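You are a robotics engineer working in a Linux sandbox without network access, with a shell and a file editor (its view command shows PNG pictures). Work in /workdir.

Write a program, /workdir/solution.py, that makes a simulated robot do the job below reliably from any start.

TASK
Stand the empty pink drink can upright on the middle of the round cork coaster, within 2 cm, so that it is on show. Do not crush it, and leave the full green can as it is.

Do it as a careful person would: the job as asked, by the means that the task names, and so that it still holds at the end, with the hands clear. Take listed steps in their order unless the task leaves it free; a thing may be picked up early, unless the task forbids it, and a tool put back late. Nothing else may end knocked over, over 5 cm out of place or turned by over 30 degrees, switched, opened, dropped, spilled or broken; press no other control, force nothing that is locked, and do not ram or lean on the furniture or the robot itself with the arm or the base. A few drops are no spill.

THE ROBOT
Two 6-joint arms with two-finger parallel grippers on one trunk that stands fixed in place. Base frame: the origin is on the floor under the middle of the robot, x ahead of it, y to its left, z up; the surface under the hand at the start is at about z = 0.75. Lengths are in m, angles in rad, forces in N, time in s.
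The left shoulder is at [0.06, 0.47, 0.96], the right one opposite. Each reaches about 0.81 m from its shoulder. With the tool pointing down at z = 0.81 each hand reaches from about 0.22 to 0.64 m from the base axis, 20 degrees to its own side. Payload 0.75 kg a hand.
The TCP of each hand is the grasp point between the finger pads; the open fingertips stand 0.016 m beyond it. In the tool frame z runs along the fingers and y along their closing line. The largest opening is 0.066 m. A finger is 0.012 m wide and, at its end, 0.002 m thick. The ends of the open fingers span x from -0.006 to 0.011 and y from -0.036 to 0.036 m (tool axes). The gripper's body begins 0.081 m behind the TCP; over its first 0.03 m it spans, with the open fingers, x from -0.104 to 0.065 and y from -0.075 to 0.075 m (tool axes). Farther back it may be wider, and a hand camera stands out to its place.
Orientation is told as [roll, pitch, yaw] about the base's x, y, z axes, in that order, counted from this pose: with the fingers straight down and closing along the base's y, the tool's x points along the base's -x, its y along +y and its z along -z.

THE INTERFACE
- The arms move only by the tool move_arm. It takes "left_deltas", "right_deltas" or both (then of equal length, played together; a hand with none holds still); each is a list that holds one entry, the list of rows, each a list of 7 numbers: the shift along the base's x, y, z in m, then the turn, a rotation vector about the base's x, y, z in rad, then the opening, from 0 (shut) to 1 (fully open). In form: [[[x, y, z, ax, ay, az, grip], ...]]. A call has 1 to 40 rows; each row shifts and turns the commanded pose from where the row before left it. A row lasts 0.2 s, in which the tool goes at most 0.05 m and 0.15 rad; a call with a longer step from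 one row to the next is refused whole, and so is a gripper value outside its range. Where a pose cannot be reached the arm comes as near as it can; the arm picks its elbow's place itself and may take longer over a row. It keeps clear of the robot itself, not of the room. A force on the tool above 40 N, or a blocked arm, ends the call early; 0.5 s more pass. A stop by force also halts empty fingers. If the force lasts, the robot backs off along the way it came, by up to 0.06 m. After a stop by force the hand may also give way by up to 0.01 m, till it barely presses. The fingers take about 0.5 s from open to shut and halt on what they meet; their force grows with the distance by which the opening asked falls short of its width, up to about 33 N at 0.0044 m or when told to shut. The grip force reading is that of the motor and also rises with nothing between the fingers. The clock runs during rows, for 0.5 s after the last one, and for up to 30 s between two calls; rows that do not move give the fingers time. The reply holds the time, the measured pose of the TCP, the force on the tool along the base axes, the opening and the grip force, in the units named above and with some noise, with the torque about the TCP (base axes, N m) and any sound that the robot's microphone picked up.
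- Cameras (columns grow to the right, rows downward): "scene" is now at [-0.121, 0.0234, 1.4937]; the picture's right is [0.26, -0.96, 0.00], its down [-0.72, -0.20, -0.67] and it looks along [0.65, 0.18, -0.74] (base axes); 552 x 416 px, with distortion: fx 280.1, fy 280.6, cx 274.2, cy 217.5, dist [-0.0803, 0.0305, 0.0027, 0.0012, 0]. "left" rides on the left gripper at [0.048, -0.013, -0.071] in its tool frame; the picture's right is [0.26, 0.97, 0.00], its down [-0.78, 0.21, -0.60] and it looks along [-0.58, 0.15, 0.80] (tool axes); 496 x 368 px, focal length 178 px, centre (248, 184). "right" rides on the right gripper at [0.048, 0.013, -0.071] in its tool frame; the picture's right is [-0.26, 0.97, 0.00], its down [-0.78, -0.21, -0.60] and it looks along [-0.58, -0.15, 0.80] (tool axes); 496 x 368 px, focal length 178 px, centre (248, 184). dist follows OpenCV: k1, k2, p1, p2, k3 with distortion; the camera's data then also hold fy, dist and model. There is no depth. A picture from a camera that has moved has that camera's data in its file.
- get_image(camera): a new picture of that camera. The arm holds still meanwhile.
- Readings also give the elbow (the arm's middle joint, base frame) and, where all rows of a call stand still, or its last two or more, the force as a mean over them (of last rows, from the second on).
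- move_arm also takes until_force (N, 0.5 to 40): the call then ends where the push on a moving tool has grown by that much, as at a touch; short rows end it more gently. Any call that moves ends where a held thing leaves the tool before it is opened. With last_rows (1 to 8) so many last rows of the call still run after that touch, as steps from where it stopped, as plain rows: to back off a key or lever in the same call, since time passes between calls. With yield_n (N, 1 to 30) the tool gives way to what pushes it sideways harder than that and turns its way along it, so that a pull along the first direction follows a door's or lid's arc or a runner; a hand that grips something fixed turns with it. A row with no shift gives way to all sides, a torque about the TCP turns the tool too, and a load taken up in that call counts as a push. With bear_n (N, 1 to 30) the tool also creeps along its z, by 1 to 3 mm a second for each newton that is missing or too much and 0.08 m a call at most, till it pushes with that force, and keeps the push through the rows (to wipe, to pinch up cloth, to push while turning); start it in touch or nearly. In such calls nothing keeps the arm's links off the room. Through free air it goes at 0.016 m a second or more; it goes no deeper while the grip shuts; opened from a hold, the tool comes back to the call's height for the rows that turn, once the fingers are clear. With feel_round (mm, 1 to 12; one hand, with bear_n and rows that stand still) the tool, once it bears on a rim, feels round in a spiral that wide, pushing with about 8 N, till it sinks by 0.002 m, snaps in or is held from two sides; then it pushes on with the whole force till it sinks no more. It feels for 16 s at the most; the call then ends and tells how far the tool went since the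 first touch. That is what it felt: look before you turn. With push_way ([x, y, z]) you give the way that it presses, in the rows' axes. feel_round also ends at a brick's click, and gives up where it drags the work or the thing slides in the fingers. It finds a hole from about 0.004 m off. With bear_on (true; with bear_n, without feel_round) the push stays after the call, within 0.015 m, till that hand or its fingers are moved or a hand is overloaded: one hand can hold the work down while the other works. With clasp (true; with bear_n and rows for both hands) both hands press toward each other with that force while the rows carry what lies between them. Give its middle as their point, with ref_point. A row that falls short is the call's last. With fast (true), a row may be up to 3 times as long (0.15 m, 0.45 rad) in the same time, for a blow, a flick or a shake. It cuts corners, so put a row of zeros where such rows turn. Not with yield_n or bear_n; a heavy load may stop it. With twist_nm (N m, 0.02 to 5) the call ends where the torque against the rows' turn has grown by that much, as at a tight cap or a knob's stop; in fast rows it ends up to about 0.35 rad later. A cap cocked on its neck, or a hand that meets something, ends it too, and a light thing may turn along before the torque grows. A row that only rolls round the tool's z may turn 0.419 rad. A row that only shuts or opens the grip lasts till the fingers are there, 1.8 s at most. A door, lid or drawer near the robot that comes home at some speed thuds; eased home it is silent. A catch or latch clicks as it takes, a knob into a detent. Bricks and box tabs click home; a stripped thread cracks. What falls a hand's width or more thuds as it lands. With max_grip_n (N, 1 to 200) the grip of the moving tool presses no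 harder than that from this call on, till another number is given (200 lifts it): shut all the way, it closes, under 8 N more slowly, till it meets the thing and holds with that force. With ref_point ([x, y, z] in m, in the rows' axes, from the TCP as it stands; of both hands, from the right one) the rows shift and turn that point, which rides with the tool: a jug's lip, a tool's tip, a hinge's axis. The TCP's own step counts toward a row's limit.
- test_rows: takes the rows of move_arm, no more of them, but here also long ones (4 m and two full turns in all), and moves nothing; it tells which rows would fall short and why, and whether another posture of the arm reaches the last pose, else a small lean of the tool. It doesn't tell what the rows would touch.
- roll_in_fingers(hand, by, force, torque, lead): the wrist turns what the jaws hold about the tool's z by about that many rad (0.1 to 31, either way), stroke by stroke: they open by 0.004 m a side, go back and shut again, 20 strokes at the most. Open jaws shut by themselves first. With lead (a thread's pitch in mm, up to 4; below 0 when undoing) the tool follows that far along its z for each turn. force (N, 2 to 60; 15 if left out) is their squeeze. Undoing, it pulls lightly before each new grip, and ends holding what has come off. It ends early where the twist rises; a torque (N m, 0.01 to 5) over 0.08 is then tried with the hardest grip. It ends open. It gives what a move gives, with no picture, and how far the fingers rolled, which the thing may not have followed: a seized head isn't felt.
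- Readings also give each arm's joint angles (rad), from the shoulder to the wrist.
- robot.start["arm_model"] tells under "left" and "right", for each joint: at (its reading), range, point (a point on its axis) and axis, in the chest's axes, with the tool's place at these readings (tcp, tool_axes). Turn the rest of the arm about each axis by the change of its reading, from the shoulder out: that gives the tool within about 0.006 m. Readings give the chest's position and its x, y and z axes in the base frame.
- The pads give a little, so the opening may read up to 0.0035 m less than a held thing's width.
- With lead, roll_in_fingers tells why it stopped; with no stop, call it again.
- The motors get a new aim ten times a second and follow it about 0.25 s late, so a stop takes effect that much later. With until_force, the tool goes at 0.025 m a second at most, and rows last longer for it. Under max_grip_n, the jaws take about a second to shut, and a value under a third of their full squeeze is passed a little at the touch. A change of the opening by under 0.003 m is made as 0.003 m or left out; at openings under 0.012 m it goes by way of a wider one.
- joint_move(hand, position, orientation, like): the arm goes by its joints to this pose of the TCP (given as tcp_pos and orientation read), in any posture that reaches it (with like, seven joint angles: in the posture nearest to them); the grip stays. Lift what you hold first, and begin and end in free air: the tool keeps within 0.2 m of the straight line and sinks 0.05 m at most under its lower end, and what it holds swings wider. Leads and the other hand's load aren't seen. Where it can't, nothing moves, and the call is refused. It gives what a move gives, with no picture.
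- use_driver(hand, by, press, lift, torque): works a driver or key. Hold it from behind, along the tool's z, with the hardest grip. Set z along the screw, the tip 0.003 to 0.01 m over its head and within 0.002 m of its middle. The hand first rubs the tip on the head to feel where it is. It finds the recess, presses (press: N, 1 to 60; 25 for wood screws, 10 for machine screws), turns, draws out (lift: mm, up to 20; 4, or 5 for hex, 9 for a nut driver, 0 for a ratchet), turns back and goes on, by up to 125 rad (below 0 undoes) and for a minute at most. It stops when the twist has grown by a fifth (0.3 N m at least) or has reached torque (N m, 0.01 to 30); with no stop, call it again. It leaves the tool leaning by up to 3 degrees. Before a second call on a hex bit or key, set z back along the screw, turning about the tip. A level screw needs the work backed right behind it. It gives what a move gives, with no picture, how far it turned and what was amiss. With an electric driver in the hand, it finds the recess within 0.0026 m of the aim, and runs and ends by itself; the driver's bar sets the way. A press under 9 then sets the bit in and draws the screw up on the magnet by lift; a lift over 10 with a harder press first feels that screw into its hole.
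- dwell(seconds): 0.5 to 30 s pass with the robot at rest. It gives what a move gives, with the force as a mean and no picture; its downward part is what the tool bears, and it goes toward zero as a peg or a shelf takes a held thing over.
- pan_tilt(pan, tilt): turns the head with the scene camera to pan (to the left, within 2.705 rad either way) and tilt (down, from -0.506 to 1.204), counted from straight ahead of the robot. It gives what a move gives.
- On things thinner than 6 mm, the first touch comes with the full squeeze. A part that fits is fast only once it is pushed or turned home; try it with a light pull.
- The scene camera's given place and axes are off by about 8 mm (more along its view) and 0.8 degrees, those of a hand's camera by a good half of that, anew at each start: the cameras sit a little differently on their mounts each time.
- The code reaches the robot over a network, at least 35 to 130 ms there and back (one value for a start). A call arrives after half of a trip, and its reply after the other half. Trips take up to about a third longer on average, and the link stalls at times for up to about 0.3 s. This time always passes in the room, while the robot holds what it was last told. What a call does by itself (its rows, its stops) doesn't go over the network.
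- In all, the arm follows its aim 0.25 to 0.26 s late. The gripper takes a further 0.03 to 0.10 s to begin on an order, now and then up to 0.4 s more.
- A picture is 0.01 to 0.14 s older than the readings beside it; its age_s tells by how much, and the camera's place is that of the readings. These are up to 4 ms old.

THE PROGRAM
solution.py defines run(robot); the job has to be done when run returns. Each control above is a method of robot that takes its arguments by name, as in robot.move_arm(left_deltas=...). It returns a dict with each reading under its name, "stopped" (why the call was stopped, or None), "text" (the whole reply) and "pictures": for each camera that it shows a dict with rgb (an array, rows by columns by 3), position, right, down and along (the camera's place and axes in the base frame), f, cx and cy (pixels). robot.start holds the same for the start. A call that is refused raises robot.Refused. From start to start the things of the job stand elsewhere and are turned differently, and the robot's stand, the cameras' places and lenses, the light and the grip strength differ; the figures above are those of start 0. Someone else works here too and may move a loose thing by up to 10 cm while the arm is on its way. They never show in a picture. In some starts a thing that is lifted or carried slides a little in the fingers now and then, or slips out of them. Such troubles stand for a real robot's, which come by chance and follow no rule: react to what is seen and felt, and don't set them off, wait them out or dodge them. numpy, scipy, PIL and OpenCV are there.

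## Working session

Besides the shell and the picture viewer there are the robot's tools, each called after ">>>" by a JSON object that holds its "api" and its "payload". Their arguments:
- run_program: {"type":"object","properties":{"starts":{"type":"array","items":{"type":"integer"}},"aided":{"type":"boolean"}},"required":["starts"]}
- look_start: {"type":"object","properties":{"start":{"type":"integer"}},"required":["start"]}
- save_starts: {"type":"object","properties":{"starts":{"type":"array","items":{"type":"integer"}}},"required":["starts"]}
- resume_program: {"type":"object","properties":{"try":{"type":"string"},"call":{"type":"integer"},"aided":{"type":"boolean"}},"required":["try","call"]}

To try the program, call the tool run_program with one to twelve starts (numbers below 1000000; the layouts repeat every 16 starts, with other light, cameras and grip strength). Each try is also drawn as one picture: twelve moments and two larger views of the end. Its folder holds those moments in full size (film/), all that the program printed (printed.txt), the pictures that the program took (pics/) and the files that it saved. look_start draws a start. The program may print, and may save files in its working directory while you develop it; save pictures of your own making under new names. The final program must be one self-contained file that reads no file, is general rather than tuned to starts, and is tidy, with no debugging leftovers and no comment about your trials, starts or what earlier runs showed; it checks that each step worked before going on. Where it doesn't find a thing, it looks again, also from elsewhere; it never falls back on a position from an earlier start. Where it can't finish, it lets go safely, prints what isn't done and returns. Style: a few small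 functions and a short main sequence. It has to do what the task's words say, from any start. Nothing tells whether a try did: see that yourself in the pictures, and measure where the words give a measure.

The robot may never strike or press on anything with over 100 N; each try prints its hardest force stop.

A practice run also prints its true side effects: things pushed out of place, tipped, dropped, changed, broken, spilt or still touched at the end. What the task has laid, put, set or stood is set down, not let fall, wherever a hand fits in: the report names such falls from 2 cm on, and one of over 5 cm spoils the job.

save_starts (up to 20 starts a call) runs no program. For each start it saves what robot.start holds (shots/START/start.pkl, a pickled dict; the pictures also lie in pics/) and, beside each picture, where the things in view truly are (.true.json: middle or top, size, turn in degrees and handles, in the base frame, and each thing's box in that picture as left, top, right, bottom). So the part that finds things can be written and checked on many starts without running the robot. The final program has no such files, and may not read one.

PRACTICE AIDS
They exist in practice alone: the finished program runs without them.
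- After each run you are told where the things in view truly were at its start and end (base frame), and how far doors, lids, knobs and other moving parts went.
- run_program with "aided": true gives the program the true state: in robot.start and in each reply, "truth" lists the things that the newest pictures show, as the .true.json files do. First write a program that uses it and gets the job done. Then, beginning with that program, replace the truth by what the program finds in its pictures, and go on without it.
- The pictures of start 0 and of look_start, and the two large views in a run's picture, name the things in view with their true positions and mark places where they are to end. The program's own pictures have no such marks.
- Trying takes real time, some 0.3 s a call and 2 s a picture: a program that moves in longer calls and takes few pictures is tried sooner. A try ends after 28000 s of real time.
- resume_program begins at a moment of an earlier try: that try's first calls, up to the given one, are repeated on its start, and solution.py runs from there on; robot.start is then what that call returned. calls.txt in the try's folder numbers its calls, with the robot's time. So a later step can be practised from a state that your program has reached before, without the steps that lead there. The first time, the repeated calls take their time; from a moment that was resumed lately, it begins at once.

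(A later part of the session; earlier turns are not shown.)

>>> {"api": "run_program", "payload": {"starts": [20481,31250,47011,58324,66005,71926,83047,90568,104729,250010,431211,777772], "aided": false}}

```text
start 20481: the program ran to its end; ended at 72 s after 66 calls; force stops 0; side effects: none; picture: runs/035_start20481/film.png
truly, at the start (base frame, m): empty drink can middle [0.5, 0.104, 0.807], turned -74.0 degrees; coaster top [0.438, 0.246, 0.756], turned -86.0 degrees; socket block switch middle [0.378, -0.7, 0.791], turned to 7.0 degrees (shut -7.0, open 7.0); mouse dock plug middle [0.534, -0.7, 0.805], turned -90.0 degrees; mouse dock lead middle [0.603, -0.607, 0.763]; coaster middle [0.438, 0.246, 0.753], turned -86.0 degrees; paint brush middle [0.617, -0.365, 0.758], turned -99.0 degrees; blue phone middle [0.622, 0.255, 0.754], turned 11.0 degrees; white computer mouse middle [0.749, -0.409, 0.802], turned -97.0 degrees; secondary mouse button middle [0.775, -0.428, 0.821], slid to -0.0 (shut 0.0, open 0.001); mouse charging dock middle [0.74, -0.415, 0.771], turned -97.0 degrees
truly, at the end (base frame, m): empty drink can middle [0.439, 0.245, 0.813], turned -56.0 degrees; coaster top [0.438, 0.246, 0.756], turned -86.0 degrees; coaster middle [0.438, 0.246, 0.753], turned -86.0 degrees; desk lamp middle [0.546, 0.642, 0.955], turned 85.0 degrees; drink can middle [0.465, -0.145, 0.807], turned -90.0 degrees; socket block switch middle [0.378, -0.7, 0.791], turned to 7.0 degrees (shut -7.0, open 7.0); paint brush middle [0.617, -0.365, 0.758], turned -99.0 degrees; blue pencil middle [0.629, 0.549, 0.819], turned -86.0 degrees; yellow pencil middle [0.642, 0.548, 0.828], turned -86.0 degrees; pen pot middle [0.628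, 0.535, 0.799], turned -90.0 degrees; mouse dock plug middle [0.534, -0.7, 0.805], turned -90.0 degrees; blue phone middle [0.622, 0.255, 0.754], turned 11.0 degrees; red usb stick middle [0.615, -0.226, 0.754], turned 45.0 degrees; mouse dock lead middle [0.603, -0.607, 0.763]
truly, parts that move: socket block switch turns from -7 (shut) to 7 (open) degrees: 7 at the start, 7 to 7 on the way, 7 at the end; secondary mouse button slides from 0 (shut) to 1 (open) mm: -0 at the start, -0 to -0 on the way, -0 at the end; long watch strap turns from -20 (shut) to 75 (open) degrees: 0.8 at the start, 0.8 to 0.8 on the way, 0.8 at the end; control key slides from 0 (shut) to 4 (open) mm: -0 at the start, -0 to -0 on the way, -0 at the end; system key slides from 0 (shut) to 4 (open) mm: -0 at the start, -0 to -0 on the way, -0 at the end; shift key slides from 0 (shut) to 4 (open) mm: -0 at the start, -0 to -0 on the way, -0 at the end; earbud case lid turns from 0 (shut) to 105 (open) degrees: -0 at the start, -0 to -0 on the way, -0 at the end; alt key slides from 0 (shut) to 4 (open) mm: -0 at the start, -0 to -0 on the way, -0 at the end
The pink can stands on the middle of the coaster.

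start 31250: the program ran to its end; ended at 78 s after 73 calls; force stops 0; side effects: none; picture: runs/035_start31250/film.png
truly, at the start (base frame, m): empty drink can middle [0.385, -0.016, 0.807], turned -168.0 degrees; coaster top [0.382, 0.246, 0.756], turned -22.0 degrees; coaster middle [0.382, 0.246, 0.753], turned -22.0 degrees; drink can middle [0.415, -0.202, 0.807], turned -90.0 degrees; blue phone middle [0.572, 0.255, 0.754], turned 11.0 degrees; pen middle [0.533, 0.0, 0.755], turned -88.0 degrees; buckle watch strap middle [0.573, 0.118, 0.752], turned to 0.9 degrees (shut -20.0, open 75.0); earbud case lid middle [0.555, -0.15, 0.771], turned to -0.0 degrees (shut 0.0, open 105.0); blue pencil middle [0.579, 0.549, 0.819], turned -86.0 degrees; earbud case middle [0.555, -0.15, 0.758], turned -98.0 degrees; yellow pencil middle [0.592, 0.548, 0.828], turned -86.0 degrees; pen pot middle [0.578, 0.535, 0.799], turned -90.0 degrees; long watch strap middle [0.577, 0.0, 0.752], turned to 0.8 degrees (shut -20.0, open 75.0); smart watch middle [0.575, 0.065, 0.755], turned 2.0 degrees; desk lamp middle [0.496, 0.642, 0.955], turned 85.0 degrees; red usb stick middle [0.565, -0.226, 0.754], turned 45.0 degrees
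truly, at the end (base frame, m): empty drink can middle [0.387, 0.245, 0.813], turned -143.0 degrees; coaster top [0.381, 0.247, 0.756], turned -22.0 degrees; drink can middle [0.415, -0.202, 0.807], turned -90.0 degrees; coaster middle [0.381, 0.247, 0.753], turned -22.0 degrees; desk lamp middle [0.496, 0.642, 0.955], turned 85.0 degrees; paint brush middle [0.567, -0.365, 0.758], turned -99.0 degrees; socket block switch middle [0.328, -0.7, 0.791], turned to 7.0 degrees (shut -7.0, open 7.0); blue pencil middle [0.579, 0.549, 0.819], turned -86.0 degrees; yellow pencil middle [0.592, 0.548, 0.828], turned -86.0 degrees; pen pot middle [0.578, 0.535, 0.799], turned -90.0 degrees; blue phone middle [0.572, 0.255, 0.754], turned 11.0 degrees; red usb stick middle [0.565, -0.226, 0.754], turned 45.0 degrees; mouse dock plug middle [0.484, -0.7, 0.805], turned -90.0 degrees; mouse dock lead middle [0.553, -0.607, 0.763]; earbud case lid middle [0.555, -0.15, 0.771], turned to -0.0 degrees (shut 0.0, open 105.0); second control key middle [0.648, -0.309, 0.776], slid to -0.0 (shut 0.0, open 0.004)
truly, parts that move: buckle watch strap turns from -20 (shut) to 75 (open) degrees: 0.9 at the start, 0.9 to 0.9 on the way, 0.9 at the end; earbud case lid turns from 0 (shut) to 105 (open) degrees: -0 at the start, -0 to -0 on the way, -0 at the end; long watch strap turns from -20 (shut) to 75 (open) degrees: 0.8 at the start, 0.8 to 0.8 on the way, 0.8 at the end; control key slides from 0 (shut) to 4 (open) mm: -0 at the start, -0 to -0 on the way, -0 at the end; socket block switch turns from -7 (shut) to 7 (open) degrees: 7 at the start, 7 to 7 on the way, 7 at the end; desk lamp switch slides from 0 (shut) to 2 (open) mm: -0 at the start, -0 to -0 on the way, -0 at the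 end; system key slides from 0 (shut) to 4 (open) mm: -0 at the start, -0 to -0 on the way, -0 at the end; alt key slides from 0 (shut) to 4 (open) mm: -0 at the start, -0 to -0 on the way, -0 at the end
The pink can stands on the middle of the coaster.

start 47011: the program ran to its end; ended at 71 s after 66 calls; force stops 0; side effects: none; picture: runs/035_start47011/film.png
truly, at the start (base frame, m): empty drink can middle [0.436, -0.056, 0.807], turned -117.0 degrees; coaster top [0.337, 0.192, 0.756], turned 129.0 degrees; coaster middle [0.337, 0.192, 0.753], turned 129.0 degrees; blue phone middle [0.572, 0.255, 0.754], turned 11.0 degrees; buckle watch strap middle [0.573, 0.118, 0.752], turned to 0.9 degrees (shut -20.0, open 75.0); drink can middle [0.415, -0.184, 0.807], turned -90.0 degrees; smart watch middle [0.575, 0.065, 0.755], turned 2.0 degrees; pen middle [0.533, 0.0, 0.755], turned -88.0 degrees; long watch strap middle [0.577, 0.0, 0.752], turned to 0.8 degrees (shut -20.0, open 75.0); blue pencil middle [0.579, 0.549, 0.819], turned -86.0 degrees; yellow pencil middle [0.592, 0.548, 0.828], turned -86.0 degrees; pen pot middle [0.578, 0.535, 0.799], turned -90.0 degrees; phone charging disc middle [0.797, 0.105, 0.881], turned to -0.0 degrees (shut 0.0, open 73.0); earbud case lid middle [0.555, -0.15, 0.771], turned to -0.0 degrees (shut 0.0, open 105.0); desk lamp middle [0.496, 0.642, 0.955], turned 85.0 degrees; control key middle [0.659, -0.048, 0.776], slid to -0.0 (shut 0.0, open 0.004)
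truly, at the end (base frame, m): empty drink can middle [0.335, 0.19, 0.813], turned -105.0 degrees; drink can middle [0.415, -0.184, 0.807], turned -90.0 degrees; desk lamp middle [0.496, 0.642, 0.955], turned 85.0 degrees; coaster middle [0.338, 0.193, 0.753], turned 129.0 degrees; blue pencil middle [0.579, 0.549, 0.819], turned -86.0 degrees; yellow pencil middle [0.592, 0.548, 0.828], turned -86.0 degrees; paint brush middle [0.567, -0.365, 0.758], turned -99.0 degrees; socket block switch middle [0.328, -0.7, 0.791], turned to 7.0 degrees (shut -7.0, open 7.0); pen pot middle [0.578, 0.535, 0.799], turned -90.0 degrees; blue phone middle [0.572, 0.255, 0.754], turned 11.0 degrees; red usb stick middle [0.565, -0.226, 0.754], turned 45.0 degrees; mouse dock plug middle [0.484, -0.7, 0.805], turned -90.0 degrees; mouse dock lead middle [0.553, -0.607, 0.763]; earbud case lid middle [0.555, -0.15, 0.771], turned to -0.0 degrees (shut 0.0, open 105.0); second control key middle [0.648, -0.309, 0.776], slid to -0.0 (shut 0.0, open 0.004); earbud case middle [0.555, -0.15, 0.758], turned -98.0 degrees
truly, parts that move: buckle watch strap turns from -20 (shut) to 75 (open) degrees: 0.9 at the start, 0.9 to 0.9 on the way, 0.9 at the end; long watch strap turns from -20 (shut) to 75 (open) degrees: 0.8 at the start, 0.8 to 0.8 on the way, 0.8 at the end; phone charging disc turns from 0 (shut) to 73 (open) degrees: -0 at the start, -0 to -0 on the way, -0 at the end; earbud case lid turns from 0 (shut) to 105 (open) degrees: -0 at the start, -0 to -0 on the way, -0 at the end; control key slides from 0 (shut) to 4 (open) mm: -0 at the start, -0 to -0 on the way, -0 at the end; desk lamp switch slides from 0 (shut) to 2 (open) mm: -0 at the start, -0 to -0 on the way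, -0 at the end; socket block switch turns from -7 (shut) to 7 (open) degrees: 7 at the start, 7 to 7 on the way, 7 at the end; system key slides from 0 (shut) to 4 (open) mm: -0 at the start, -0 to -0 on the way, -0 at the end
The pink can stands on the middle of the coaster.

start 58324: the program ran to its end; ended at 91 s after 79 calls; force stops 0; side effects: none; picture: runs/035_start58324/film.png
truly, at the start (base frame, m): empty drink can middle [0.31, 0.147, 0.807], turned -73.0 degrees; coaster top [0.45, 0.295, 0.756], turned 93.0 degrees; drink can middle [0.415, -0.066, 0.807], turned -90.0 degrees; coaster middle [0.45, 0.295, 0.753], turned 93.0 degrees; pen middle [0.533, 0.1, 0.755], turned -88.0 degrees; earbud case lid middle [0.555, -0.05, 0.771], turned to -0.0 degrees (shut 0.0, open 105.0); earbud case middle [0.555, -0.05, 0.758], turned -98.0 degrees; blue phone middle [0.572, 0.355, 0.754], turned 11.0 degrees; desk lamp middle [0.496, 0.742, 0.955], turned 85.0 degrees; yellow pencil middle [0.592, 0.648, 0.828], turned -86.0 degrees; long watch strap middle [0.577, 0.1, 0.752], turned to 0.8 degrees (shut -20.0, open 75.0); pen pot middle [0.578, 0.635, 0.799], turned -90.0 degrees; smart watch middle [0.575, 0.165, 0.755], turned 2.0 degrees; red usb stick middle [0.565, -0.126, 0.754], turned 45.0 degrees; buckle watch strap middle [0.573, 0.218, 0.752], turned to 0.9 degrees (shut -20.0, open 75.0); system key middle [0.658, 0.029, 0.776], slid to -0.0 (shut 0.0, open 0.004)
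truly, at the end (base frame, m): empty drink can middle [0.45, 0.296, 0.813], turned -49.0 degrees; coaster top [0.45, 0.295, 0.756], turned 92.0 degrees; socket block switch middle [0.328, -0.6, 0.791], turned to 7.0 degrees (shut -7.0, open 7.0); coaster middle [0.45, 0.295, 0.753], turned 92.0 degrees; mouse dock plug middle [0.484, -0.6, 0.805], turned -90.0 degrees; mouse dock lead middle [0.553, -0.507, 0.763]; blue phone middle [0.572, 0.355, 0.754], turned 11.0 degrees; paint brush middle [0.567, -0.265, 0.758], turned -99.0 degrees; drink can middle [0.415, -0.066, 0.807], turned -90.0 degrees; desk lamp middle [0.496, 0.742, 0.955], turned 85.0 degrees; buckle watch strap middle [0.573, 0.218, 0.752], turned to 0.9 degrees (shut -20.0, open 75.0); pen pot middle [0.578, 0.635, 0.799], turned -90.0 degrees
truly, parts that move: earbud case lid turns from 0 (shut) to 105 (open) degrees: -0 at the start, -0 to -0 on the way, -0 at the end; long watch strap turns from -20 (shut) to 75 (open) degrees: 0.8 at the start, 0.8 to 0.8 on the way, 0.8 at the end; buckle watch strap turns from -20 (shut) to 75 (open) degrees: 0.9 at the start, 0.9 to 0.9 on the way, 0.9 at the end; system key slides from 0 (shut) to 4 (open) mm: -0 at the start, -0 to -0 on the way, -0 at the end; alt key slides from 0 (shut) to 4 (open) mm: -0 at the start, -0 to -0 on the way, -0 at the end; control key slides from 0 (shut) to 4 (open) mm: -0 at the start, -0 to -0 on the way, -0 at the end; socket block switch turns from -7 (shut) to 7 (open) degrees: 7 at the start, 7 to 7 on the way, 7 at the end; shift key slides from 0 (shut) to 4 (open) mm: -0 at the start, -0 to -0 on the way, -0 at the end
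The pink can stands on the middle of the coaster.

start 66005: the program ran to its end; ended at 138 s after 127 calls; force stops 0; side effects: none; picture: runs/035_start66005/film.png
truly, at the start (base frame, m): empty drink can middle [0.486, -0.107, 0.807], turned 105.0 degrees; coaster top [0.435, 0.193, 0.756], turned 19.0 degrees; drink can middle [0.396, -0.2, 0.807], turned -90.0 degrees; earbud case lid middle [0.605, -0.05, 0.771], turned to -0.0 degrees (shut 0.0, open 105.0); earbud case middle [0.605, -0.05, 0.758], turned -98.0 degrees; coaster middle [0.435, 0.193, 0.753], turned 19.0 degrees; pen middle [0.583, 0.1, 0.755], turned -88.0 degrees; paint brush middle [0.617, -0.265, 0.758], turned -99.0 degrees; long watch strap middle [0.627, 0.1, 0.752], turned to 0.8 degrees (shut -20.0, open 75.0); second alt key middle [0.701, -0.138, 0.776], slid to -0.0 (shut 0.0, open 0.004); space bar middle [0.704, -0.067, 0.776], slid to -0.0 (shut 0.0, open 0.004); function key middle [0.7, -0.162, 0.776], slid to -0.0 (shut 0.0, open 0.004); menu key middle [0.699, -0.186, 0.776], slid to -0.0 (shut 0.0, open 0.004); second control key middle [0.698, -0.209, 0.776], slid to -0.0 (shut 0.0, open 0.004); alt key middle [0.707, 0.005, 0.776], slid to -0.0 (shut 0.0, open 0.004); comma key middle [0.72, -0.122, 0.776], slid to -0.0 (shut 0.0, open 0.004)
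truly, at the end (base frame, m): empty drink can middle [0.435, 0.195, 0.813], turned 150.0 degrees; coaster top [0.435, 0.193, 0.756], turned 19.0 degrees; drink can middle [0.396, -0.2, 0.807], turned -90.0 degrees; socket block switch middle [0.378, -0.6, 0.791], turned to 7.0 degrees (shut -7.0, open 7.0); coaster middle [0.435, 0.193, 0.753], turned 19.0 degrees; mouse dock plug middle [0.534, -0.6, 0.805], turned -90.0 degrees; blue phone middle [0.622, 0.355, 0.754], turned 11.0 degrees; mouse dock lead middle [0.603, -0.507, 0.763]; desk lamp middle [0.546, 0.742, 0.955], turned 85.0 degrees; paint brush middle [0.617, -0.265, 0.758], turned -99.0 degrees
truly, parts that move: earbud case lid turns from 0 (shut) to 105 (open) degrees: -0 at the start, -0 to -0 on the way, -0 at the end; long watch strap turns from -20 (shut) to 75 (open) degrees: 0.8 at the start, 0.8 to 0.8 on the way, 0.8 at the end; second alt key slides from 0 (shut) to 4 (open) mm: -0 at the start, -0 to -0 on the way, -0 at the end; space bar slides from 0 (shut) to 4 (open) mm: -0 at the start, -0 to -0 on the way, -0 at the end; function key slides from 0 (shut) to 4 (open) mm: -0 at the start, -0 to -0 on the way, -0 at the end; menu key slides from 0 (shut) to 4 (open) mm: -0 at the start, -0 to -0 on the way, -0 at the end; second control key slides from 0 (shut) to 4 (open) mm: -0 at the start, -0 to -0 on the way, -0 at the end; alt key slides from 0 (shut) to 4 (open) mm: -0 at the start, -0 to -0 on the way, -0 at the end
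The pink can stands on the middle of the coaster.

start 71926: the program ran to its end; ended at 87 s after 77 calls; force stops 0; side effects: none; picture: runs/035_start71926/film.png
truly, at the start (base frame, m): empty drink can middle [0.485, 0.065, 0.807], turned 57.0 degrees; coaster top [0.439, 0.213, 0.756], turned -24.0 degrees; socket block switch middle [0.378, -0.65, 0.791], turned to 7.0 degrees (shut -7.0, open 7.0); mouse dock plug middle [0.534, -0.65, 0.805], turned -90.0 degrees; coaster middle [0.439, 0.213, 0.753], turned -24.0 degrees; mouse dock lead middle [0.603, -0.557, 0.763]; blue phone middle [0.622, 0.305, 0.754], turned 11.0 degrees; buckle watch strap middle [0.623, 0.168, 0.752], turned to 0.9 degrees (shut -20.0, open 75.0); smart watch middle [0.625, 0.115, 0.755], turned 2.0 degrees; blue pencil middle [0.629, 0.599, 0.819], turned -86.0 degrees; pen middle [0.583, 0.05, 0.755], turned -88.0 degrees; yellow pencil middle [0.642, 0.598, 0.828], turned -86.0 degrees; pen pot middle [0.628, 0.585, 0.799], turned -90.0 degrees; desk lamp middle [0.546, 0.692, 0.955], turned 85.0 degrees; paint brush middle [0.617, -0.315, 0.758], turned -99.0 degrees; long watch strap middle [0.627, 0.05, 0.752], turned to 0.8 degrees (shut -20.0, open 75.0)
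truly, at the end (base frame, m): empty drink can middle [0.436, 0.211, 0.813], turned 65.0 degrees; socket block switch middle [0.378, -0.65, 0.791], turned to 7.0 degrees (shut -7.0, open 7.0); coaster middle [0.439, 0.213, 0.753], turned -25.0 degrees; drink can middle [0.465, -0.153, 0.807], turned -90.0 degrees; desk lamp middle [0.546, 0.692, 0.955], turned 85.0 degrees; mouse dock plug middle [0.534, -0.65, 0.805], turned -90.0 degrees; paint brush middle [0.617, -0.315, 0.758], turned -99.0 degrees; mouse dock lead middle [0.603, -0.557, 0.763]; blue phone middle [0.622, 0.305, 0.754], turned 11.0 degrees; blue pencil middle [0.629, 0.599, 0.819], turned -86.0 degrees; yellow pencil middle [0.642, 0.598, 0.828], turned -86.0 degrees; pen pot middle [0.628, 0.585, 0.799], turned -90.0 degrees
truly, parts that move: socket block switch turns from -7 (shut) to 7 (open) degrees: 7 at the start, 7 to 7 on the way, 7 at the end; buckle watch strap turns from -20 (shut) to 75 (open) degrees: 0.9 at the start, 0.9 to 0.9 on the way, 0.9 at the end; long watch strap turns from -20 (shut) to 75 (open) degrees: 0.8 at the start, 0.8 to 0.8 on the way, 0.8 at the end; earbud case lid turns from 0 (shut) to 105 (open) degrees: -0 at the start, -0 to -0 on the way, -0 at the end; shift key slides from 0 (shut) to 4 (open) mm: -0 at the start, -0 to -0 on the way, -0 at the end; caps lock key slides from 0 (shut) to 4 (open) mm: -0 at the start, -0 to -0 on the way, -0 at the end; letter a key slides from 0 (shut) to 4 (open) mm: -0 at the start, -0 to -0 on the way, -0 at the end; letter s key slides from 0 (shut) to 4 (open) mm: -0 at the start, -0 to -0 on the way, -0 at the end
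The pink can stands on the middle of the coaster.

start 83047: the program ran to its end; ended at 67 s after 63 calls; force stops 0; side effects: none; picture: runs/035_start83047/film.png
truly, at the start (base frame, m): empty drink can middle [0.382, -0.254, 0.807], turned -22.0 degrees; coaster top [0.445, -0.095, 0.756], turned 178.0 degrees; drink can middle [0.415, -0.352, 0.807], turned -90.0 degrees; paint brush middle [0.567, -0.365, 0.758], turned -99.0 degrees; coaster middle [0.445, -0.095, 0.753], turned 178.0 degrees; pen middle [0.533, 0.0, 0.755], turned -88.0 degrees; red usb stick middle [0.565, -0.226, 0.754], turned 45.0 degrees; second control key middle [0.648, -0.309, 0.776], slid to -0.0 (shut 0.0, open 0.004); menu key middle [0.649, -0.285, 0.776], slid to -0.0 (shut 0.0, open 0.004); long watch strap middle [0.577, 0.0, 0.752], turned to 0.8 degrees (shut -20.0, open 75.0); smart watch middle [0.575, 0.065, 0.755], turned 2.0 degrees; earbud case lid middle [0.555, -0.15, 0.771], turned to -0.0 degrees (shut 0.0, open 105.0); second shift key middle [0.667, -0.296, 0.776], slid to -0.0 (shut 0.0, open 0.004); white computer mouse middle [0.699, -0.409, 0.802], turned -97.0 degrees; mouse dock lead middle [0.553, -0.607, 0.763]; earbud case middle [0.555, -0.15, 0.758], turned -98.0 degrees
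truly, at the end (base frame, m): empty drink can middle [0.444, -0.095, 0.813], turned -9.0 degrees; coaster top [0.445, -0.095, 0.756], turned 178.0 degrees; drink can middle [0.415, -0.352, 0.807], turned -90.0 degrees; desk lamp middle [0.496, 0.642, 0.955], turned 85.0 degrees; blue pencil middle [0.579, 0.549, 0.819], turned -86.0 degrees; yellow pencil middle [0.592, 0.548, 0.828], turned -86.0 degrees; paint brush middle [0.567, -0.365, 0.758], turned -99.0 degrees; socket block switch middle [0.328, -0.7, 0.791], turned to 7.0 degrees (shut -7.0, open 7.0); pen pot middle [0.578, 0.535, 0.799], turned -90.0 degrees; blue phone middle [0.572, 0.255, 0.754], turned 11.0 degrees; mouse dock plug middle [0.484, -0.7, 0.805], turned -90.0 degrees; red usb stick middle [0.565, -0.226, 0.754], turned 45.0 degrees; mouse dock lead middle [0.553, -0.607, 0.763]; coaster middle [0.445, -0.095, 0.753], turned 178.0 degrees; earbud case lid middle [0.555, -0.15, 0.771], turned to -0.0 degrees (shut 0.0, open 105.0); second control key middle [0.648, -0.309, 0.776], slid to -0.0 (shut 0.0, open 0.004)
truly, parts that move: second control key slides from 0 (shut) to 4 (open) mm: -0 at the start, -0 to -0 on the way, -0 at the end; menu key slides from 0 (shut) to 4 (open) mm: -0 at the start, -0 to -0 on the way, -0 at the end; long watch strap turns from -20 (shut) to 75 (open) degrees: 0.8 at the start, 0.8 to 0.8 on the way, 0.8 at the end; earbud case lid turns from 0 (shut) to 105 (open) degrees: -0 at the start, -0 to -0 on the way, -0 at the end; second shift key slides from 0 (shut) to 4 (open) mm: -0 at the start, -0 to -0 on the way, -0 at the end; enter key slides from 0 (shut) to 4 (open) mm: -0 at the start, -0 to -0 on the way, -0 at the end; secondary mouse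 button slides from 0 (shut) to 1 (open) mm: -0 at the start, -0 to -0 on the way, -0 at the end; primary mouse button slides from 0 (shut) to 1 (open) mm: -0 at the start, -0 to -0 on the way, -0 at the end
The pink can stands on the middle of the coaster.

start 90568: the program ran to its end; ended at 87 s after 77 calls; force stops 0; side effects: none; picture: runs/035_start90568/film.png
truly, at the start (base frame, m): empty drink can middle [0.36, 0.046, 0.807], turned -170.0 degrees; coaster top [0.472, 0.247, 0.756], turned -19.0 degrees; coaster middle [0.472, 0.247, 0.753], turned -19.0 degrees; drink can middle [0.465, -0.155, 0.807], turned -90.0 degrees; blue phone middle [0.622, 0.305, 0.754], turned 11.0 degrees; blue pencil middle [0.629, 0.599, 0.819], turned -86.0 degrees; yellow pencil middle [0.642, 0.598, 0.828], turned -86.0 degrees; pen pot middle [0.628, 0.585, 0.799], turned -90.0 degrees; desk lamp middle [0.546, 0.692, 0.955], turned 85.0 degrees; buckle watch strap middle [0.623, 0.168, 0.752], turned to 0.9 degrees (shut -20.0, open 75.0); smart watch middle [0.625, 0.115, 0.755], turned 2.0 degrees; earbud case lid middle [0.605, -0.1, 0.771], turned to -0.0 degrees (shut 0.0, open 105.0); pen middle [0.583, 0.05, 0.755], turned -88.0 degrees; earbud case middle [0.605, -0.1, 0.758], turned -98.0 degrees; desk lamp switch middle [0.486, 0.74, 0.772], slid to -0.0 (shut 0.0, open 0.002)
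truly, at the end (base frame, m): empty drink can middle [0.474, 0.246, 0.813], turned -139.0 degrees; coaster top [0.472, 0.247, 0.756], turned -19.0 degrees; socket block switch middle [0.378, -0.65, 0.791], turned to 7.0 degrees (shut -7.0, open 7.0); coaster middle [0.472, 0.247, 0.753], turned -19.0 degrees; drink can middle [0.465, -0.155, 0.807], turned -90.0 degrees; desk lamp middle [0.546, 0.692, 0.955], turned 85.0 degrees; mouse dock plug middle [0.534, -0.65, 0.805], turned -90.0 degrees; paint brush middle [0.617, -0.315, 0.758], turned -99.0 degrees; mouse dock lead middle [0.603, -0.557, 0.763]; blue phone middle [0.622, 0.305, 0.754], turned 11.0 degrees; blue pencil middle [0.629, 0.599, 0.819], turned -86.0 degrees; yellow pencil middle [0.642, 0.598, 0.828], turned -86.0 degrees; pen pot middle [0.628, 0.585, 0.799], turned -90.0 degrees
truly, parts that move: buckle watch strap turns from -20 (shut) to 75 (open) degrees: 0.9 at the start, 0.9 to 0.9 on the way, 0.9 at the end; earbud case lid turns from 0 (shut) to 105 (open) degrees: -0 at the start, -0 to -0 on the way, -0 at the end; desk lamp switch slides from 0 (shut) to 2 (open) mm: -0 at the start, -0 to -0 on the way, -0 at the end; socket block switch turns from -7 (shut) to 7 (open) degrees: 7 at the start, 7 to 7 on the way, 7 at the end; long watch strap turns from -20 (shut) to 75 (open) degrees: 0.8 at the start, 0.8 to 0.8 on the way, 0.8 at the end; control key slides from 0 (shut) to 4 (open) mm: -0 at the start, -0 to -0 on the way, -0 at the end; system key slides from 0 (shut) to 4 (open) mm: -0 at the start, -0 to -0 on the way, -0 at the end; alt key slides from 0 (shut) to 4 (open) mm: -0 at the start, -0 to -0 on the way, -0 at the end
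The pink can stands on the middle of the coaster.

start 104729: the program ran to its end; ended at 72 s after 64 calls; force stops 0; side effects: none; picture: runs/035_start104729/film.png
truly, at the start (base frame, m): empty drink can middle [0.297, -0.039, 0.807], turned 92.0 degrees; coaster top [0.365, 0.201, 0.756], turned -10.0 degrees; drink can middle [0.415, -0.169, 0.807], turned -90.0 degrees; pen middle [0.533, 0.0, 0.755], turned -88.0 degrees; earbud case lid middle [0.555, -0.15, 0.771], turned to -0.0 degrees (shut 0.0, open 105.0); coaster middle [0.365, 0.201, 0.753], turned -10.0 degrees; long watch strap middle [0.577, 0.0, 0.752], turned to 0.8 degrees (shut -20.0, open 75.0); earbud case middle [0.555, -0.15, 0.758], turned -98.0 degrees; smart watch middle [0.575, 0.065, 0.755], turned 2.0 degrees; buckle watch strap middle [0.573, 0.118, 0.752], turned to 0.9 degrees (shut -20.0, open 75.0); blue phone middle [0.572, 0.255, 0.754], turned 11.0 degrees; red usb stick middle [0.565, -0.226, 0.754], turned 45.0 degrees; control key middle [0.659, -0.048, 0.776], slid to -0.0 (shut 0.0, open 0.004); system key middle [0.658, -0.071, 0.776], slid to -0.0 (shut 0.0, open 0.004); alt key middle [0.657, -0.095, 0.776], slid to -0.0 (shut 0.0, open 0.004); shift key middle [0.677, -0.058, 0.776], slid to -0.0 (shut 0.0, open 0.004)
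truly, at the end (base frame, m): empty drink can middle [0.365, 0.199, 0.813], turned 114.0 degrees; drink can middle [0.415, -0.169, 0.807], turned -90.0 degrees; coaster middle [0.365, 0.201, 0.753], turned -10.0 degrees; desk lamp middle [0.496, 0.642, 0.955], turned 85.0 degrees; paint brush middle [0.567, -0.365, 0.758], turned -99.0 degrees; socket block switch middle [0.328, -0.7, 0.791], turned to 7.0 degrees (shut -7.0, open 7.0); yellow pencil middle [0.592, 0.548, 0.828], turned -86.0 degrees; pen pot middle [0.578, 0.535, 0.799], turned -90.0 degrees; blue phone middle [0.572, 0.255, 0.754], turned 11.0 degrees; red usb stick middle [0.565, -0.226, 0.754], turned 45.0 degrees; mouse dock plug middle [0.484, -0.7, 0.805], turned -90.0 degrees; mouse dock lead middle [0.553, -0.607, 0.763]; earbud case lid middle [0.555, -0.15, 0.771], turned to -0.0 degrees (shut 0.0, open 105.0); second control key middle [0.648, -0.309, 0.776], slid to -0.0 (shut 0.0, open 0.004); earbud case middle [0.555, -0.15, 0.758], turned -98.0 degrees; menu key middle [0.649, -0.286, 0.776], slid to -0.0 (shut 0.0, open 0.004)
truly, parts that move: earbud case lid turns from 0 (shut) to 105 (open) degrees: -0 at the start, -0 to -0 on the way, -0 at the end; long watch strap turns from -20 (shut) to 75 (open) degrees: 0.8 at the start, 0.8 to 0.8 on the way, 0.8 at the end; buckle watch strap turns from -20 (shut) to 75 (open) degrees: 0.9 at the start, 0.9 to 0.9 on the way, 0.9 at the end; control key slides from 0 (shut) to 4 (open) mm: -0 at the start, -0 to -0 on the way, -0 at the end; system key slides from 0 (shut) to 4 (open) mm: -0 at the start, -0 to -0 on the way, -0 at the end; alt key slides from 0 (shut) to 4 (open) mm: -0 at the start, -0 to -0 on the way, -0 at the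 end; shift key slides from 0 (shut) to 4 (open) mm: -0 at the start, -0 to -0 on the way, -0 at the end; desk lamp switch slides from 0 (shut) to 2 (open) mm: -0 at the start, -0 to -0 on the way, -0 at the end
The pink can stands on the middle of the coaster.

start 250010: the program ran to its end; ended at 73 s after 66 calls; force stops 0; side effects: none; picture: runs/035_start250010/film.png
truly, at the start (base frame, m): empty drink can middle [0.556, -0.103, 0.807], turned 77.0 degrees; coaster top [0.43, 0.061, 0.756], turned 35.0 degrees; coaster middle [0.43, 0.061, 0.753], turned 35.0 degrees; drink can middle [0.467, -0.25, 0.807], turned -90.0 degrees; pen middle [0.633, 0.05, 0.755], turned -88.0 degrees; smart watch middle [0.675, 0.115, 0.755], turned 2.0 degrees; buckle watch strap middle [0.673, 0.168, 0.752], turned to 0.9 degrees (shut -20.0, open 75.0); long watch strap middle [0.677, 0.05, 0.752], turned to 0.8 degrees (shut -20.0, open 75.0); earbud case lid middle [0.655, -0.1, 0.771], turned to -0.0 degrees (shut 0.0, open 105.0); red usb stick middle [0.665, -0.176, 0.754], turned 45.0 degrees; paint brush middle [0.667, -0.315, 0.758], turned -99.0 degrees; blue phone middle [0.672, 0.305, 0.754], turned 11.0 degrees
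truly, at the end (base frame, m): empty drink can middle [0.429, 0.06, 0.813], turned 99.0 degrees; coaster top [0.43, 0.06, 0.756], turned 35.0 degrees; drink can middle [0.467, -0.25, 0.807], turned -90.0 degrees; socket block switch middle [0.428, -0.65, 0.791], turned to 7.0 degrees (shut -7.0, open 7.0); desk lamp middle [0.596, 0.692, 0.955], turned 85.0 degrees; mouse dock plug middle [0.584, -0.65, 0.805], turned -90.0 degrees; coaster middle [0.43, 0.06, 0.753], turned 35.0 degrees
truly, parts that move: buckle watch strap turns from -20 (shut) to 75 (open) degrees: 0.9 at the start, 0.9 to 0.9 on the way, 0.9 at the end; long watch strap turns from -20 (shut) to 75 (open) degrees: 0.8 at the start, 0.8 to 0.8 on the way, 0.8 at the end; earbud case lid turns from 0 (shut) to 105 (open) degrees: -0 at the start, -0 to -0 on the way, -0 at the end; socket block switch turns from -7 (shut) to 7 (open) degrees: 7 at the start, 7 to 7 on the way, 7 at the end; space bar slides from 0 (shut) to 4 (open) mm: -0 at the start, -0 to -0 on the way, -0 at the end; second alt key slides from 0 (shut) to 4 (open) mm: -0 at the start, -0 to -0 on the way, -0 at the end; function key slides from 0 (shut) to 4 (open) mm: -0 at the start, -0 to -0 on the way, -0 at the end; menu key slides from 0 (shut) to 4 (open) mm: -0 at the start, -0 to -0 on the way, -0 at the end
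The pink can stands on the middle of the coaster.

start 431211: the program ran to its end; ended at 94 s after 72 calls; force stops 0; side effects: none; picture: runs/035_start431211/film.png
truly, at the start (base frame, m): empty drink can middle [0.477, -0.102, 0.807], turned 23.0 degrees; coaster top [0.482, 0.076, 0.756], turned 76.0 degrees; drink can middle [0.465, -0.235, 0.807], turned -90.0 degrees; coaster middle [0.482, 0.076, 0.753], turned 76.0 degrees; earbud case lid middle [0.605, -0.15, 0.771], turned to -0.0 degrees (shut 0.0, open 105.0); earbud case middle [0.605, -0.15, 0.758], turned -98.0 degrees; red usb stick middle [0.615, -0.226, 0.754], turned 45.0 degrees; pen middle [0.583, 0.0, 0.755], turned -88.0 degrees
truly, at the end (base frame, m): empty drink can middle [0.475, 0.075, 0.813], turned 27.0 degrees; drink can middle [0.465, -0.235, 0.807], turned -90.0 degrees; desk lamp middle [0.546, 0.642, 0.955], turned 85.0 degrees; socket block switch middle [0.378, -0.7, 0.791], turned to 7.0 degrees (shut -7.0, open 7.0); blue pencil middle [0.629, 0.549, 0.819], turned -86.0 degrees; yellow pencil middle [0.642, 0.548, 0.828], turned -86.0 degrees; paint brush middle [0.617, -0.365, 0.758], turned -99.0 degrees; pen pot middle [0.628, 0.535, 0.799], turned -90.0 degrees; mouse dock plug middle [0.534, -0.7, 0.805], turned -90.0 degrees; blue phone middle [0.622, 0.255, 0.754], turned 11.0 degrees
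truly, parts that move: earbud case lid turns from 0 (shut) to 105 (open) degrees: -0 at the start, -0 to -0 on the way, -0 at the end; socket block switch turns from -7 (shut) to 7 (open) degrees: 7 at the start, 7 to 7 on the way, 7 at the end; long watch strap turns from -20 (shut) to 75 (open) degrees: 0.8 at the start, 0.8 to 0.8 on the way, 0.8 at the end; space bar slides from 0 (shut) to 4 (open) mm: -0 at the start, -0 to -0 on the way, -0 at the end; alt key slides from 0 (shut) to 4 (open) mm: -0 at the start, -0 to -0 on the way, -0 at the end; system key slides from 0 (shut) to 4 (open) mm: -0 at the start, -0 to -0 on the way, -0 at the end; control key slides from 0 (shut) to 4 (open) mm: -0 at the start, -0 to -0 on the way, -0 at the end; second alt key slides from 0 (shut) to 4 (open) mm: -0 at the start, -0 to -0 on the way, -0 at the end
The pink can stands on the middle of the coaster.

start 777772: the program ran to its end; ended at 61 s after 59 calls; force stops 0; side effects: none; picture: runs/035_start777772/film.png
truly, at the start (base frame, m): empty drink can middle [0.369, 0.076, 0.807], turned -82.0 degrees; coaster top [0.34, 0.202, 0.756], turned 128.0 degrees; mouse dock plug middle [0.484, -0.65, 0.805], turned -90.0 degrees; socket block switch middle [0.328, -0.65, 0.791], turned to 7.0 degrees (shut -7.0, open 7.0); mouse dock lead middle [0.553, -0.557, 0.763]; desk lamp middle [0.496, 0.692, 0.955], turned 85.0 degrees; blue pencil middle [0.579, 0.599, 0.819], turned -86.0 degrees; yellow pencil middle [0.592, 0.598, 0.828], turned -86.0 degrees; blue phone middle [0.572, 0.305, 0.754], turned 11.0 degrees; coaster middle [0.34, 0.202, 0.753], turned 128.0 degrees; pen pot middle [0.578, 0.585, 0.799], turned -90.0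 degrees; paint brush middle [0.567, -0.315, 0.758], turned -99.0 degrees; white computer mouse middle [0.699, -0.359, 0.802], turned -97.0 degrees; secondary mouse button middle [0.725, -0.378, 0.821], slid to -0.0 (shut 0.0, open 0.001); buckle watch strap middle [0.573, 0.168, 0.752], turned to 0.9 degrees (shut -20.0, open 75.0); mouse charging dock middle [0.69, -0.365, 0.771], turned -97.0 degrees
truly, at the end (base frame, m): empty drink can middle [0.339, 0.2, 0.813], turned -71.0 degrees; socket block switch middle [0.328, -0.65, 0.791], turned to 7.0 degrees (shut -7.0, open 7.0); coaster middle [0.34, 0.201, 0.753], turned 129.0 degrees; mouse dock plug middle [0.484, -0.65, 0.805], turned -90.0 degrees; desk lamp middle [0.496, 0.692, 0.955], turned 85.0 degrees; paint brush middle [0.567, -0.315, 0.758], turned -99.0 degrees; drink can middle [0.415, -0.089, 0.807], turned -90.0 degrees; blue phone middle [0.572, 0.305, 0.754], turned 11.0 degrees; mouse dock lead middle [0.553, -0.557, 0.763]; pen pot middle [0.578, 0.585, 0.799], turned -90.0 degrees; red usb stick middle [0.565, -0.176, 0.754], turned 45.0 degrees; buckle watch strap middle [0.573, 0.168, 0.752], turned to 0.9 degrees (shut -20.0, open 75.0); second control key middle [0.648, -0.259, 0.776], slid to -0.0 (shut 0.0, open 0.004)
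truly, parts that move: socket block switch turns from -7 (shut) to 7 (open) degrees: 7 at the start, 7 to 7 on the way, 7 at the end; secondary mouse button slides from 0 (shut) to 1 (open) mm: -0 at the start, -0 to -0 on the way, -0 at the end; buckle watch strap turns from -20 (shut) to 75 (open) degrees: 0.9 at the start, 0.9 to 0.9 on the way, 0.9 at the end; primary mouse button slides from 0 (shut) to 1 (open) mm: -0 at the start, -0 to -0 on the way, -0 at the end; desk lamp switch slides from 0 (shut) to 2 (open) mm: -0 at the start, -0 to -0 on the way, -0 at the end; long watch strap turns from -20 (shut) to 75 (open) degrees: 0.8 at the start, 0.8 to 0.8 on the way, 0.8 at the end; earbud case lid turns from 0 (shut) to 105 (open) degrees: -0 at the start, -0 to -0 on the way, -0 at the end; control key slides from 0 (shut) to 4 (open) mm: -0 at the start, -0 to -0 on the way, -0 at the end
The pink can stands on the middle of the coaster.
```

View /workdir/runs/035_start431211/film.png

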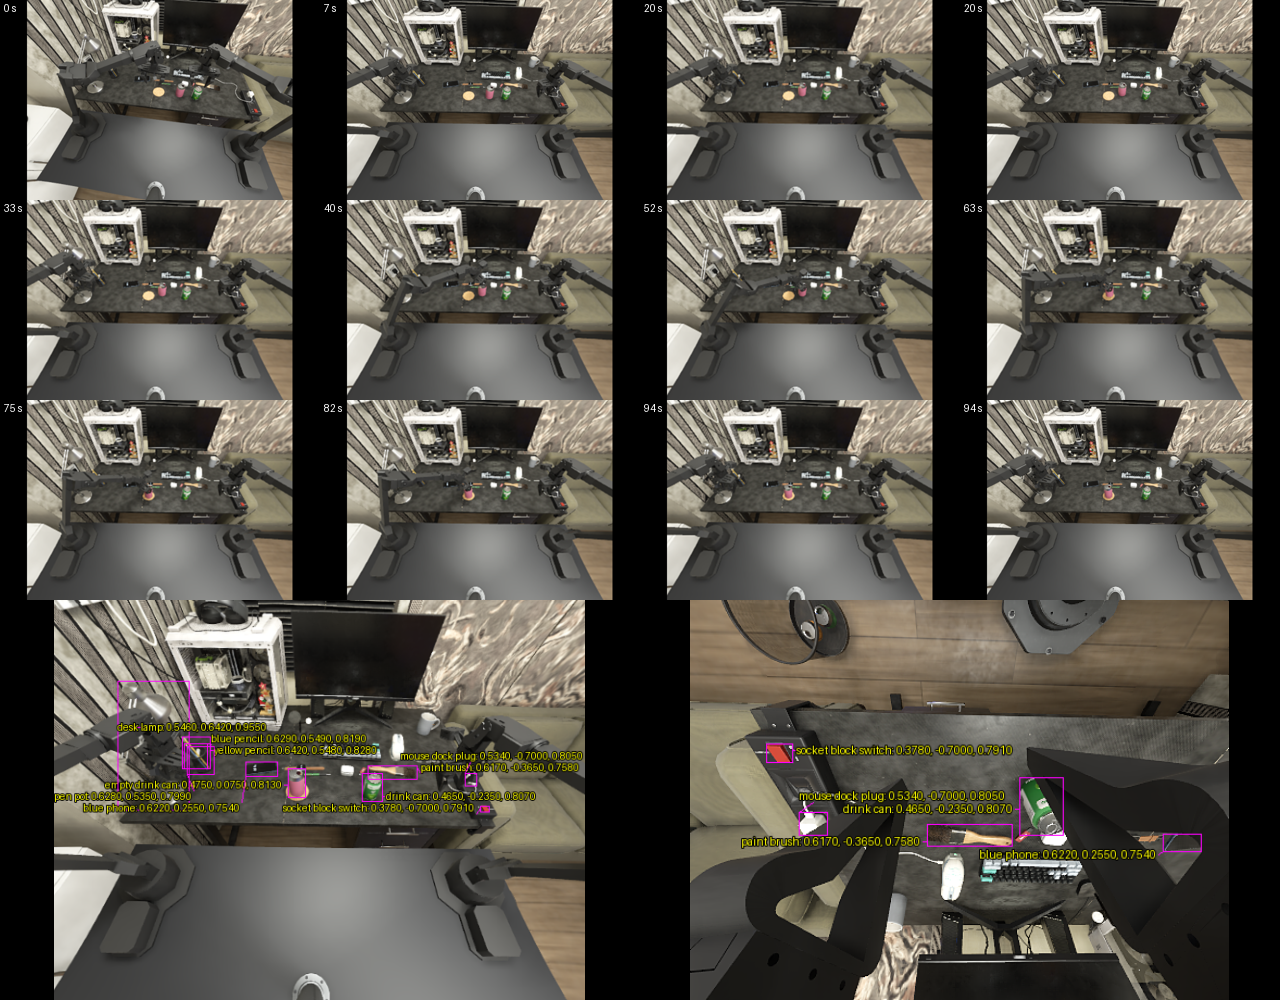

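View /workdir/runs/035_start66005/film.png

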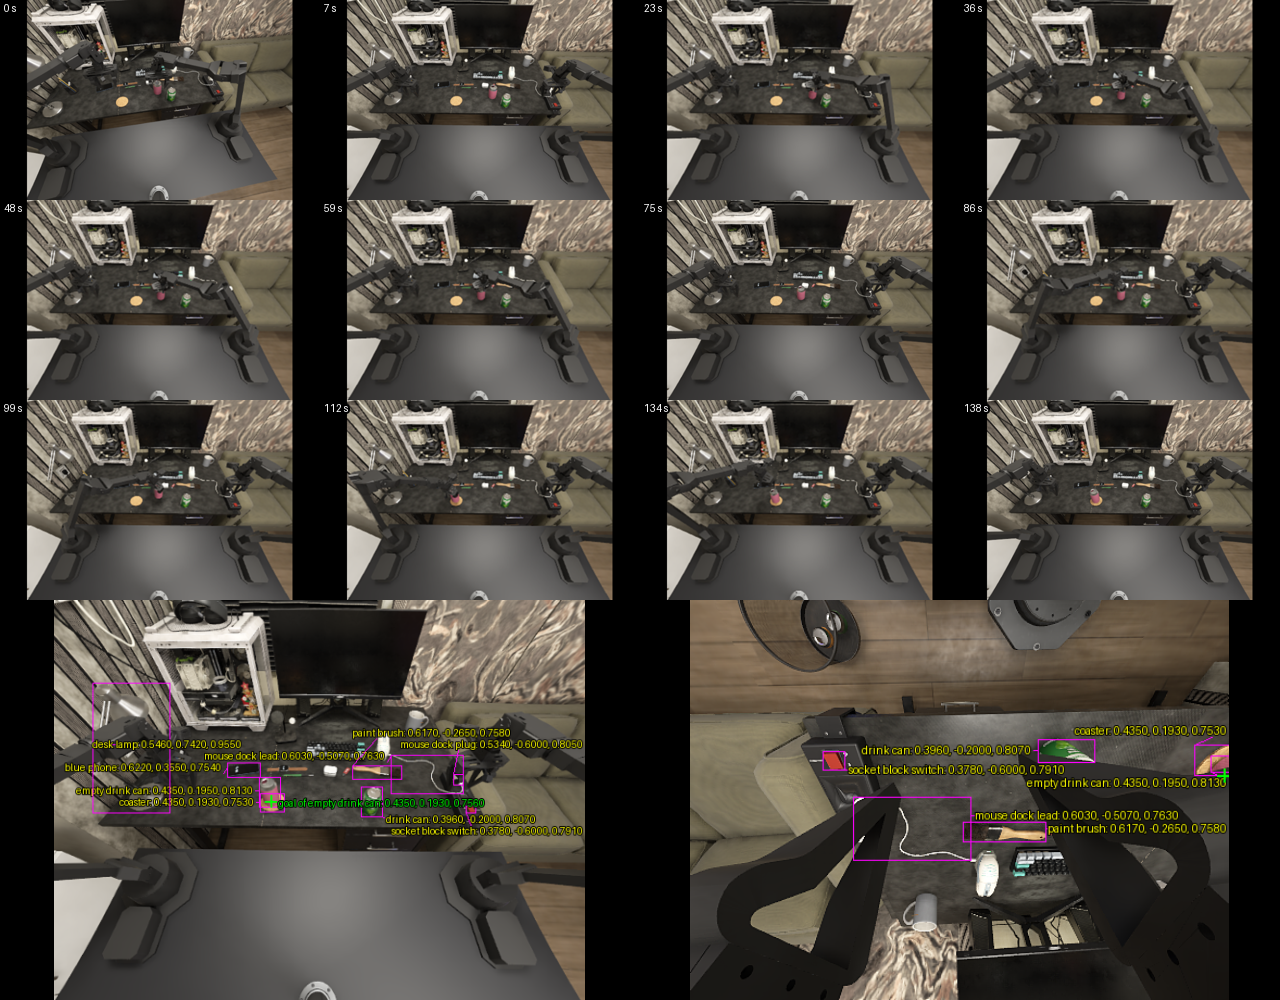

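```bash
cd /workdir && ls runs/035_start431211 runs/035_start431211/pics | tail -50; cat runs/035_start431211/calls.txt | tr '\n' ';'; md5sum solution.py
```

```text
005_scene.json
005_scene.png
007_right.json
007_right.png
014_scene.json
014_scene.png
016_left.json
016_left.png
023_scene.json
023_scene.png
025_left.json
025_left.png
028_left.json
028_left.png
030_left.json
030_left.png
032_left.json
032_left.png
035_left.json
035_left.png
037_left.json
037_left.png
041_left.json
041_left.png
045_left.json
045_left.png
048_left.json
048_left.png
050_left.json
050_left.png
052_left.json
052_left.png
055_left.json
055_left.png
057_left.json
057_left.png
060_left.json
060_left.png
064_left.json
064_left.png
073_left.json
073_left.png
076_left.json
076_left.png
078_left.json
078_left.png
080_left.json
080_left.png
087_scene.json
087_scene.png
1 3.4 s move_arm;2 6.0 s move_arm;3 7.2 s pan_tilt;4 7.2 s get_image;5 10.9 s move_arm;6 11.0 s get_image;7 14.5 s move_arm;8 15.9 s move_arm;9 18.9 s move_arm;10 19.9 s pan_tilt;11 20.0 s get_image;12 24.6 s move_arm;13 24.6 s get_image;14 28.0 s move_arm;15 29.6 s move_arm;16 33.1 s move_arm;17 34.2 s pan_tilt;18 34.3 s get_image;19 38.8 s move_arm;20 38.9 s get_image;21 40.5 s move_arm;22 40.6 s get_image;23 42.8 s move_arm;24 42.9 s get_image;25 44.8 s move_arm;26 44.9 s get_image;27 46.9 s move_arm;28 47.0 s get_image;29 49.5 s move_arm;30 49.5 s get_image;31 51.4 s move_arm;32 52.4 s move_arm;33 52.4 s get_image;34 53.7 s move_arm;35 54.9 s move_arm;36 56.1 s move_arm;37 56.1 s get_image;38 57.7 s move_arm;39 57.8 s get_image;40 59.4 s move_arm;41 59.5 s get_image;42 61.2 s move_arm;43 61.3 s get_image;44 62.9 s move_arm;45 63.1 s get_image;46 64.3 s move_arm;47 64.4 s get_image;48 66.0 s move_arm;49 67.4 s move_arm;50 67.5 s get_image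;51 69.5 s move_arm;52 71.1 s move_arm;53 71.2 s get_image;54 72.3 s move_arm;55 73.3 s move_arm;56 74.4 s move_arm;57 75.4 s move_arm;58 77.0 s move_arm;59 78.6 s move_arm;60 80.0 s move_arm;61 80.0 s get_image;62 81.7 s move_arm;63 81.7 s get_image;64 83.5 s move_arm;65 83.6 s get_image;66 85.5 s move_arm;67 85.5 s get_image;68 88.8 s move_arm;69 89.8 s move_arm;70 93.0 s move_arm;71 94.1 s pan_tilt;72 94.2 s get_image;3a92be9f0af8aeedf960f2e2947475a9  solution.py
```

```bash
cd /workdir && python3 -c "
from PIL import Image
import numpy as np
ims=[Image.open(f'runs/035_start431211/pics/{n}_scene.png').convert('RGB') for n in ('005','087')]
box=(215,160,305,225)
out=Image.new('RGB',(1440,520))
for i,im in enumerate(ims):
    out.paste(im.crop(box).resize((720,520),Image.BICUBIC),(720*i,0))
    a=np.asarray(im.crop(box)).astype(float); r,g,b=np.moveaxis(a,-1,0)
    m=(r>170)&(r-b>45)&(g-b>25); ys,xs=np.nonzero(m); print('coaster px: left',xs.min()+box[0],'right',xs.max()+box[0],'bottom',ys.max()+box[1])
out.save('dev/check_431211.png')
"
```

```text
coaster px: left 241 right 278 bottom 207
coaster px: left 241 right 278 bottom 207
```

View /workdir/dev/check_431211.png

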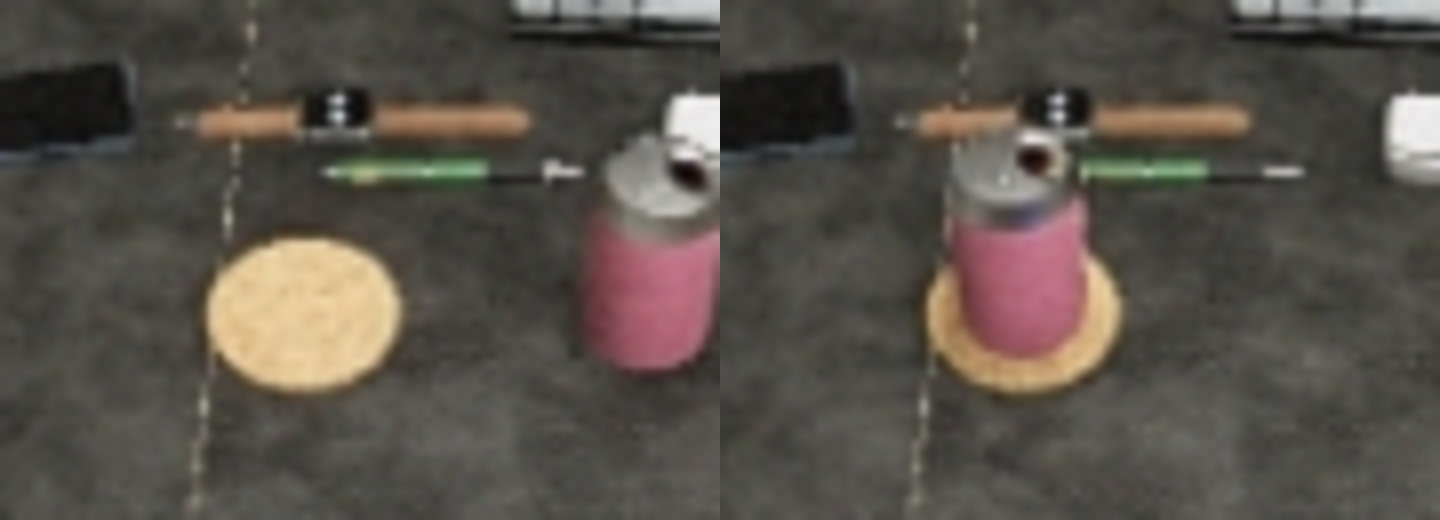

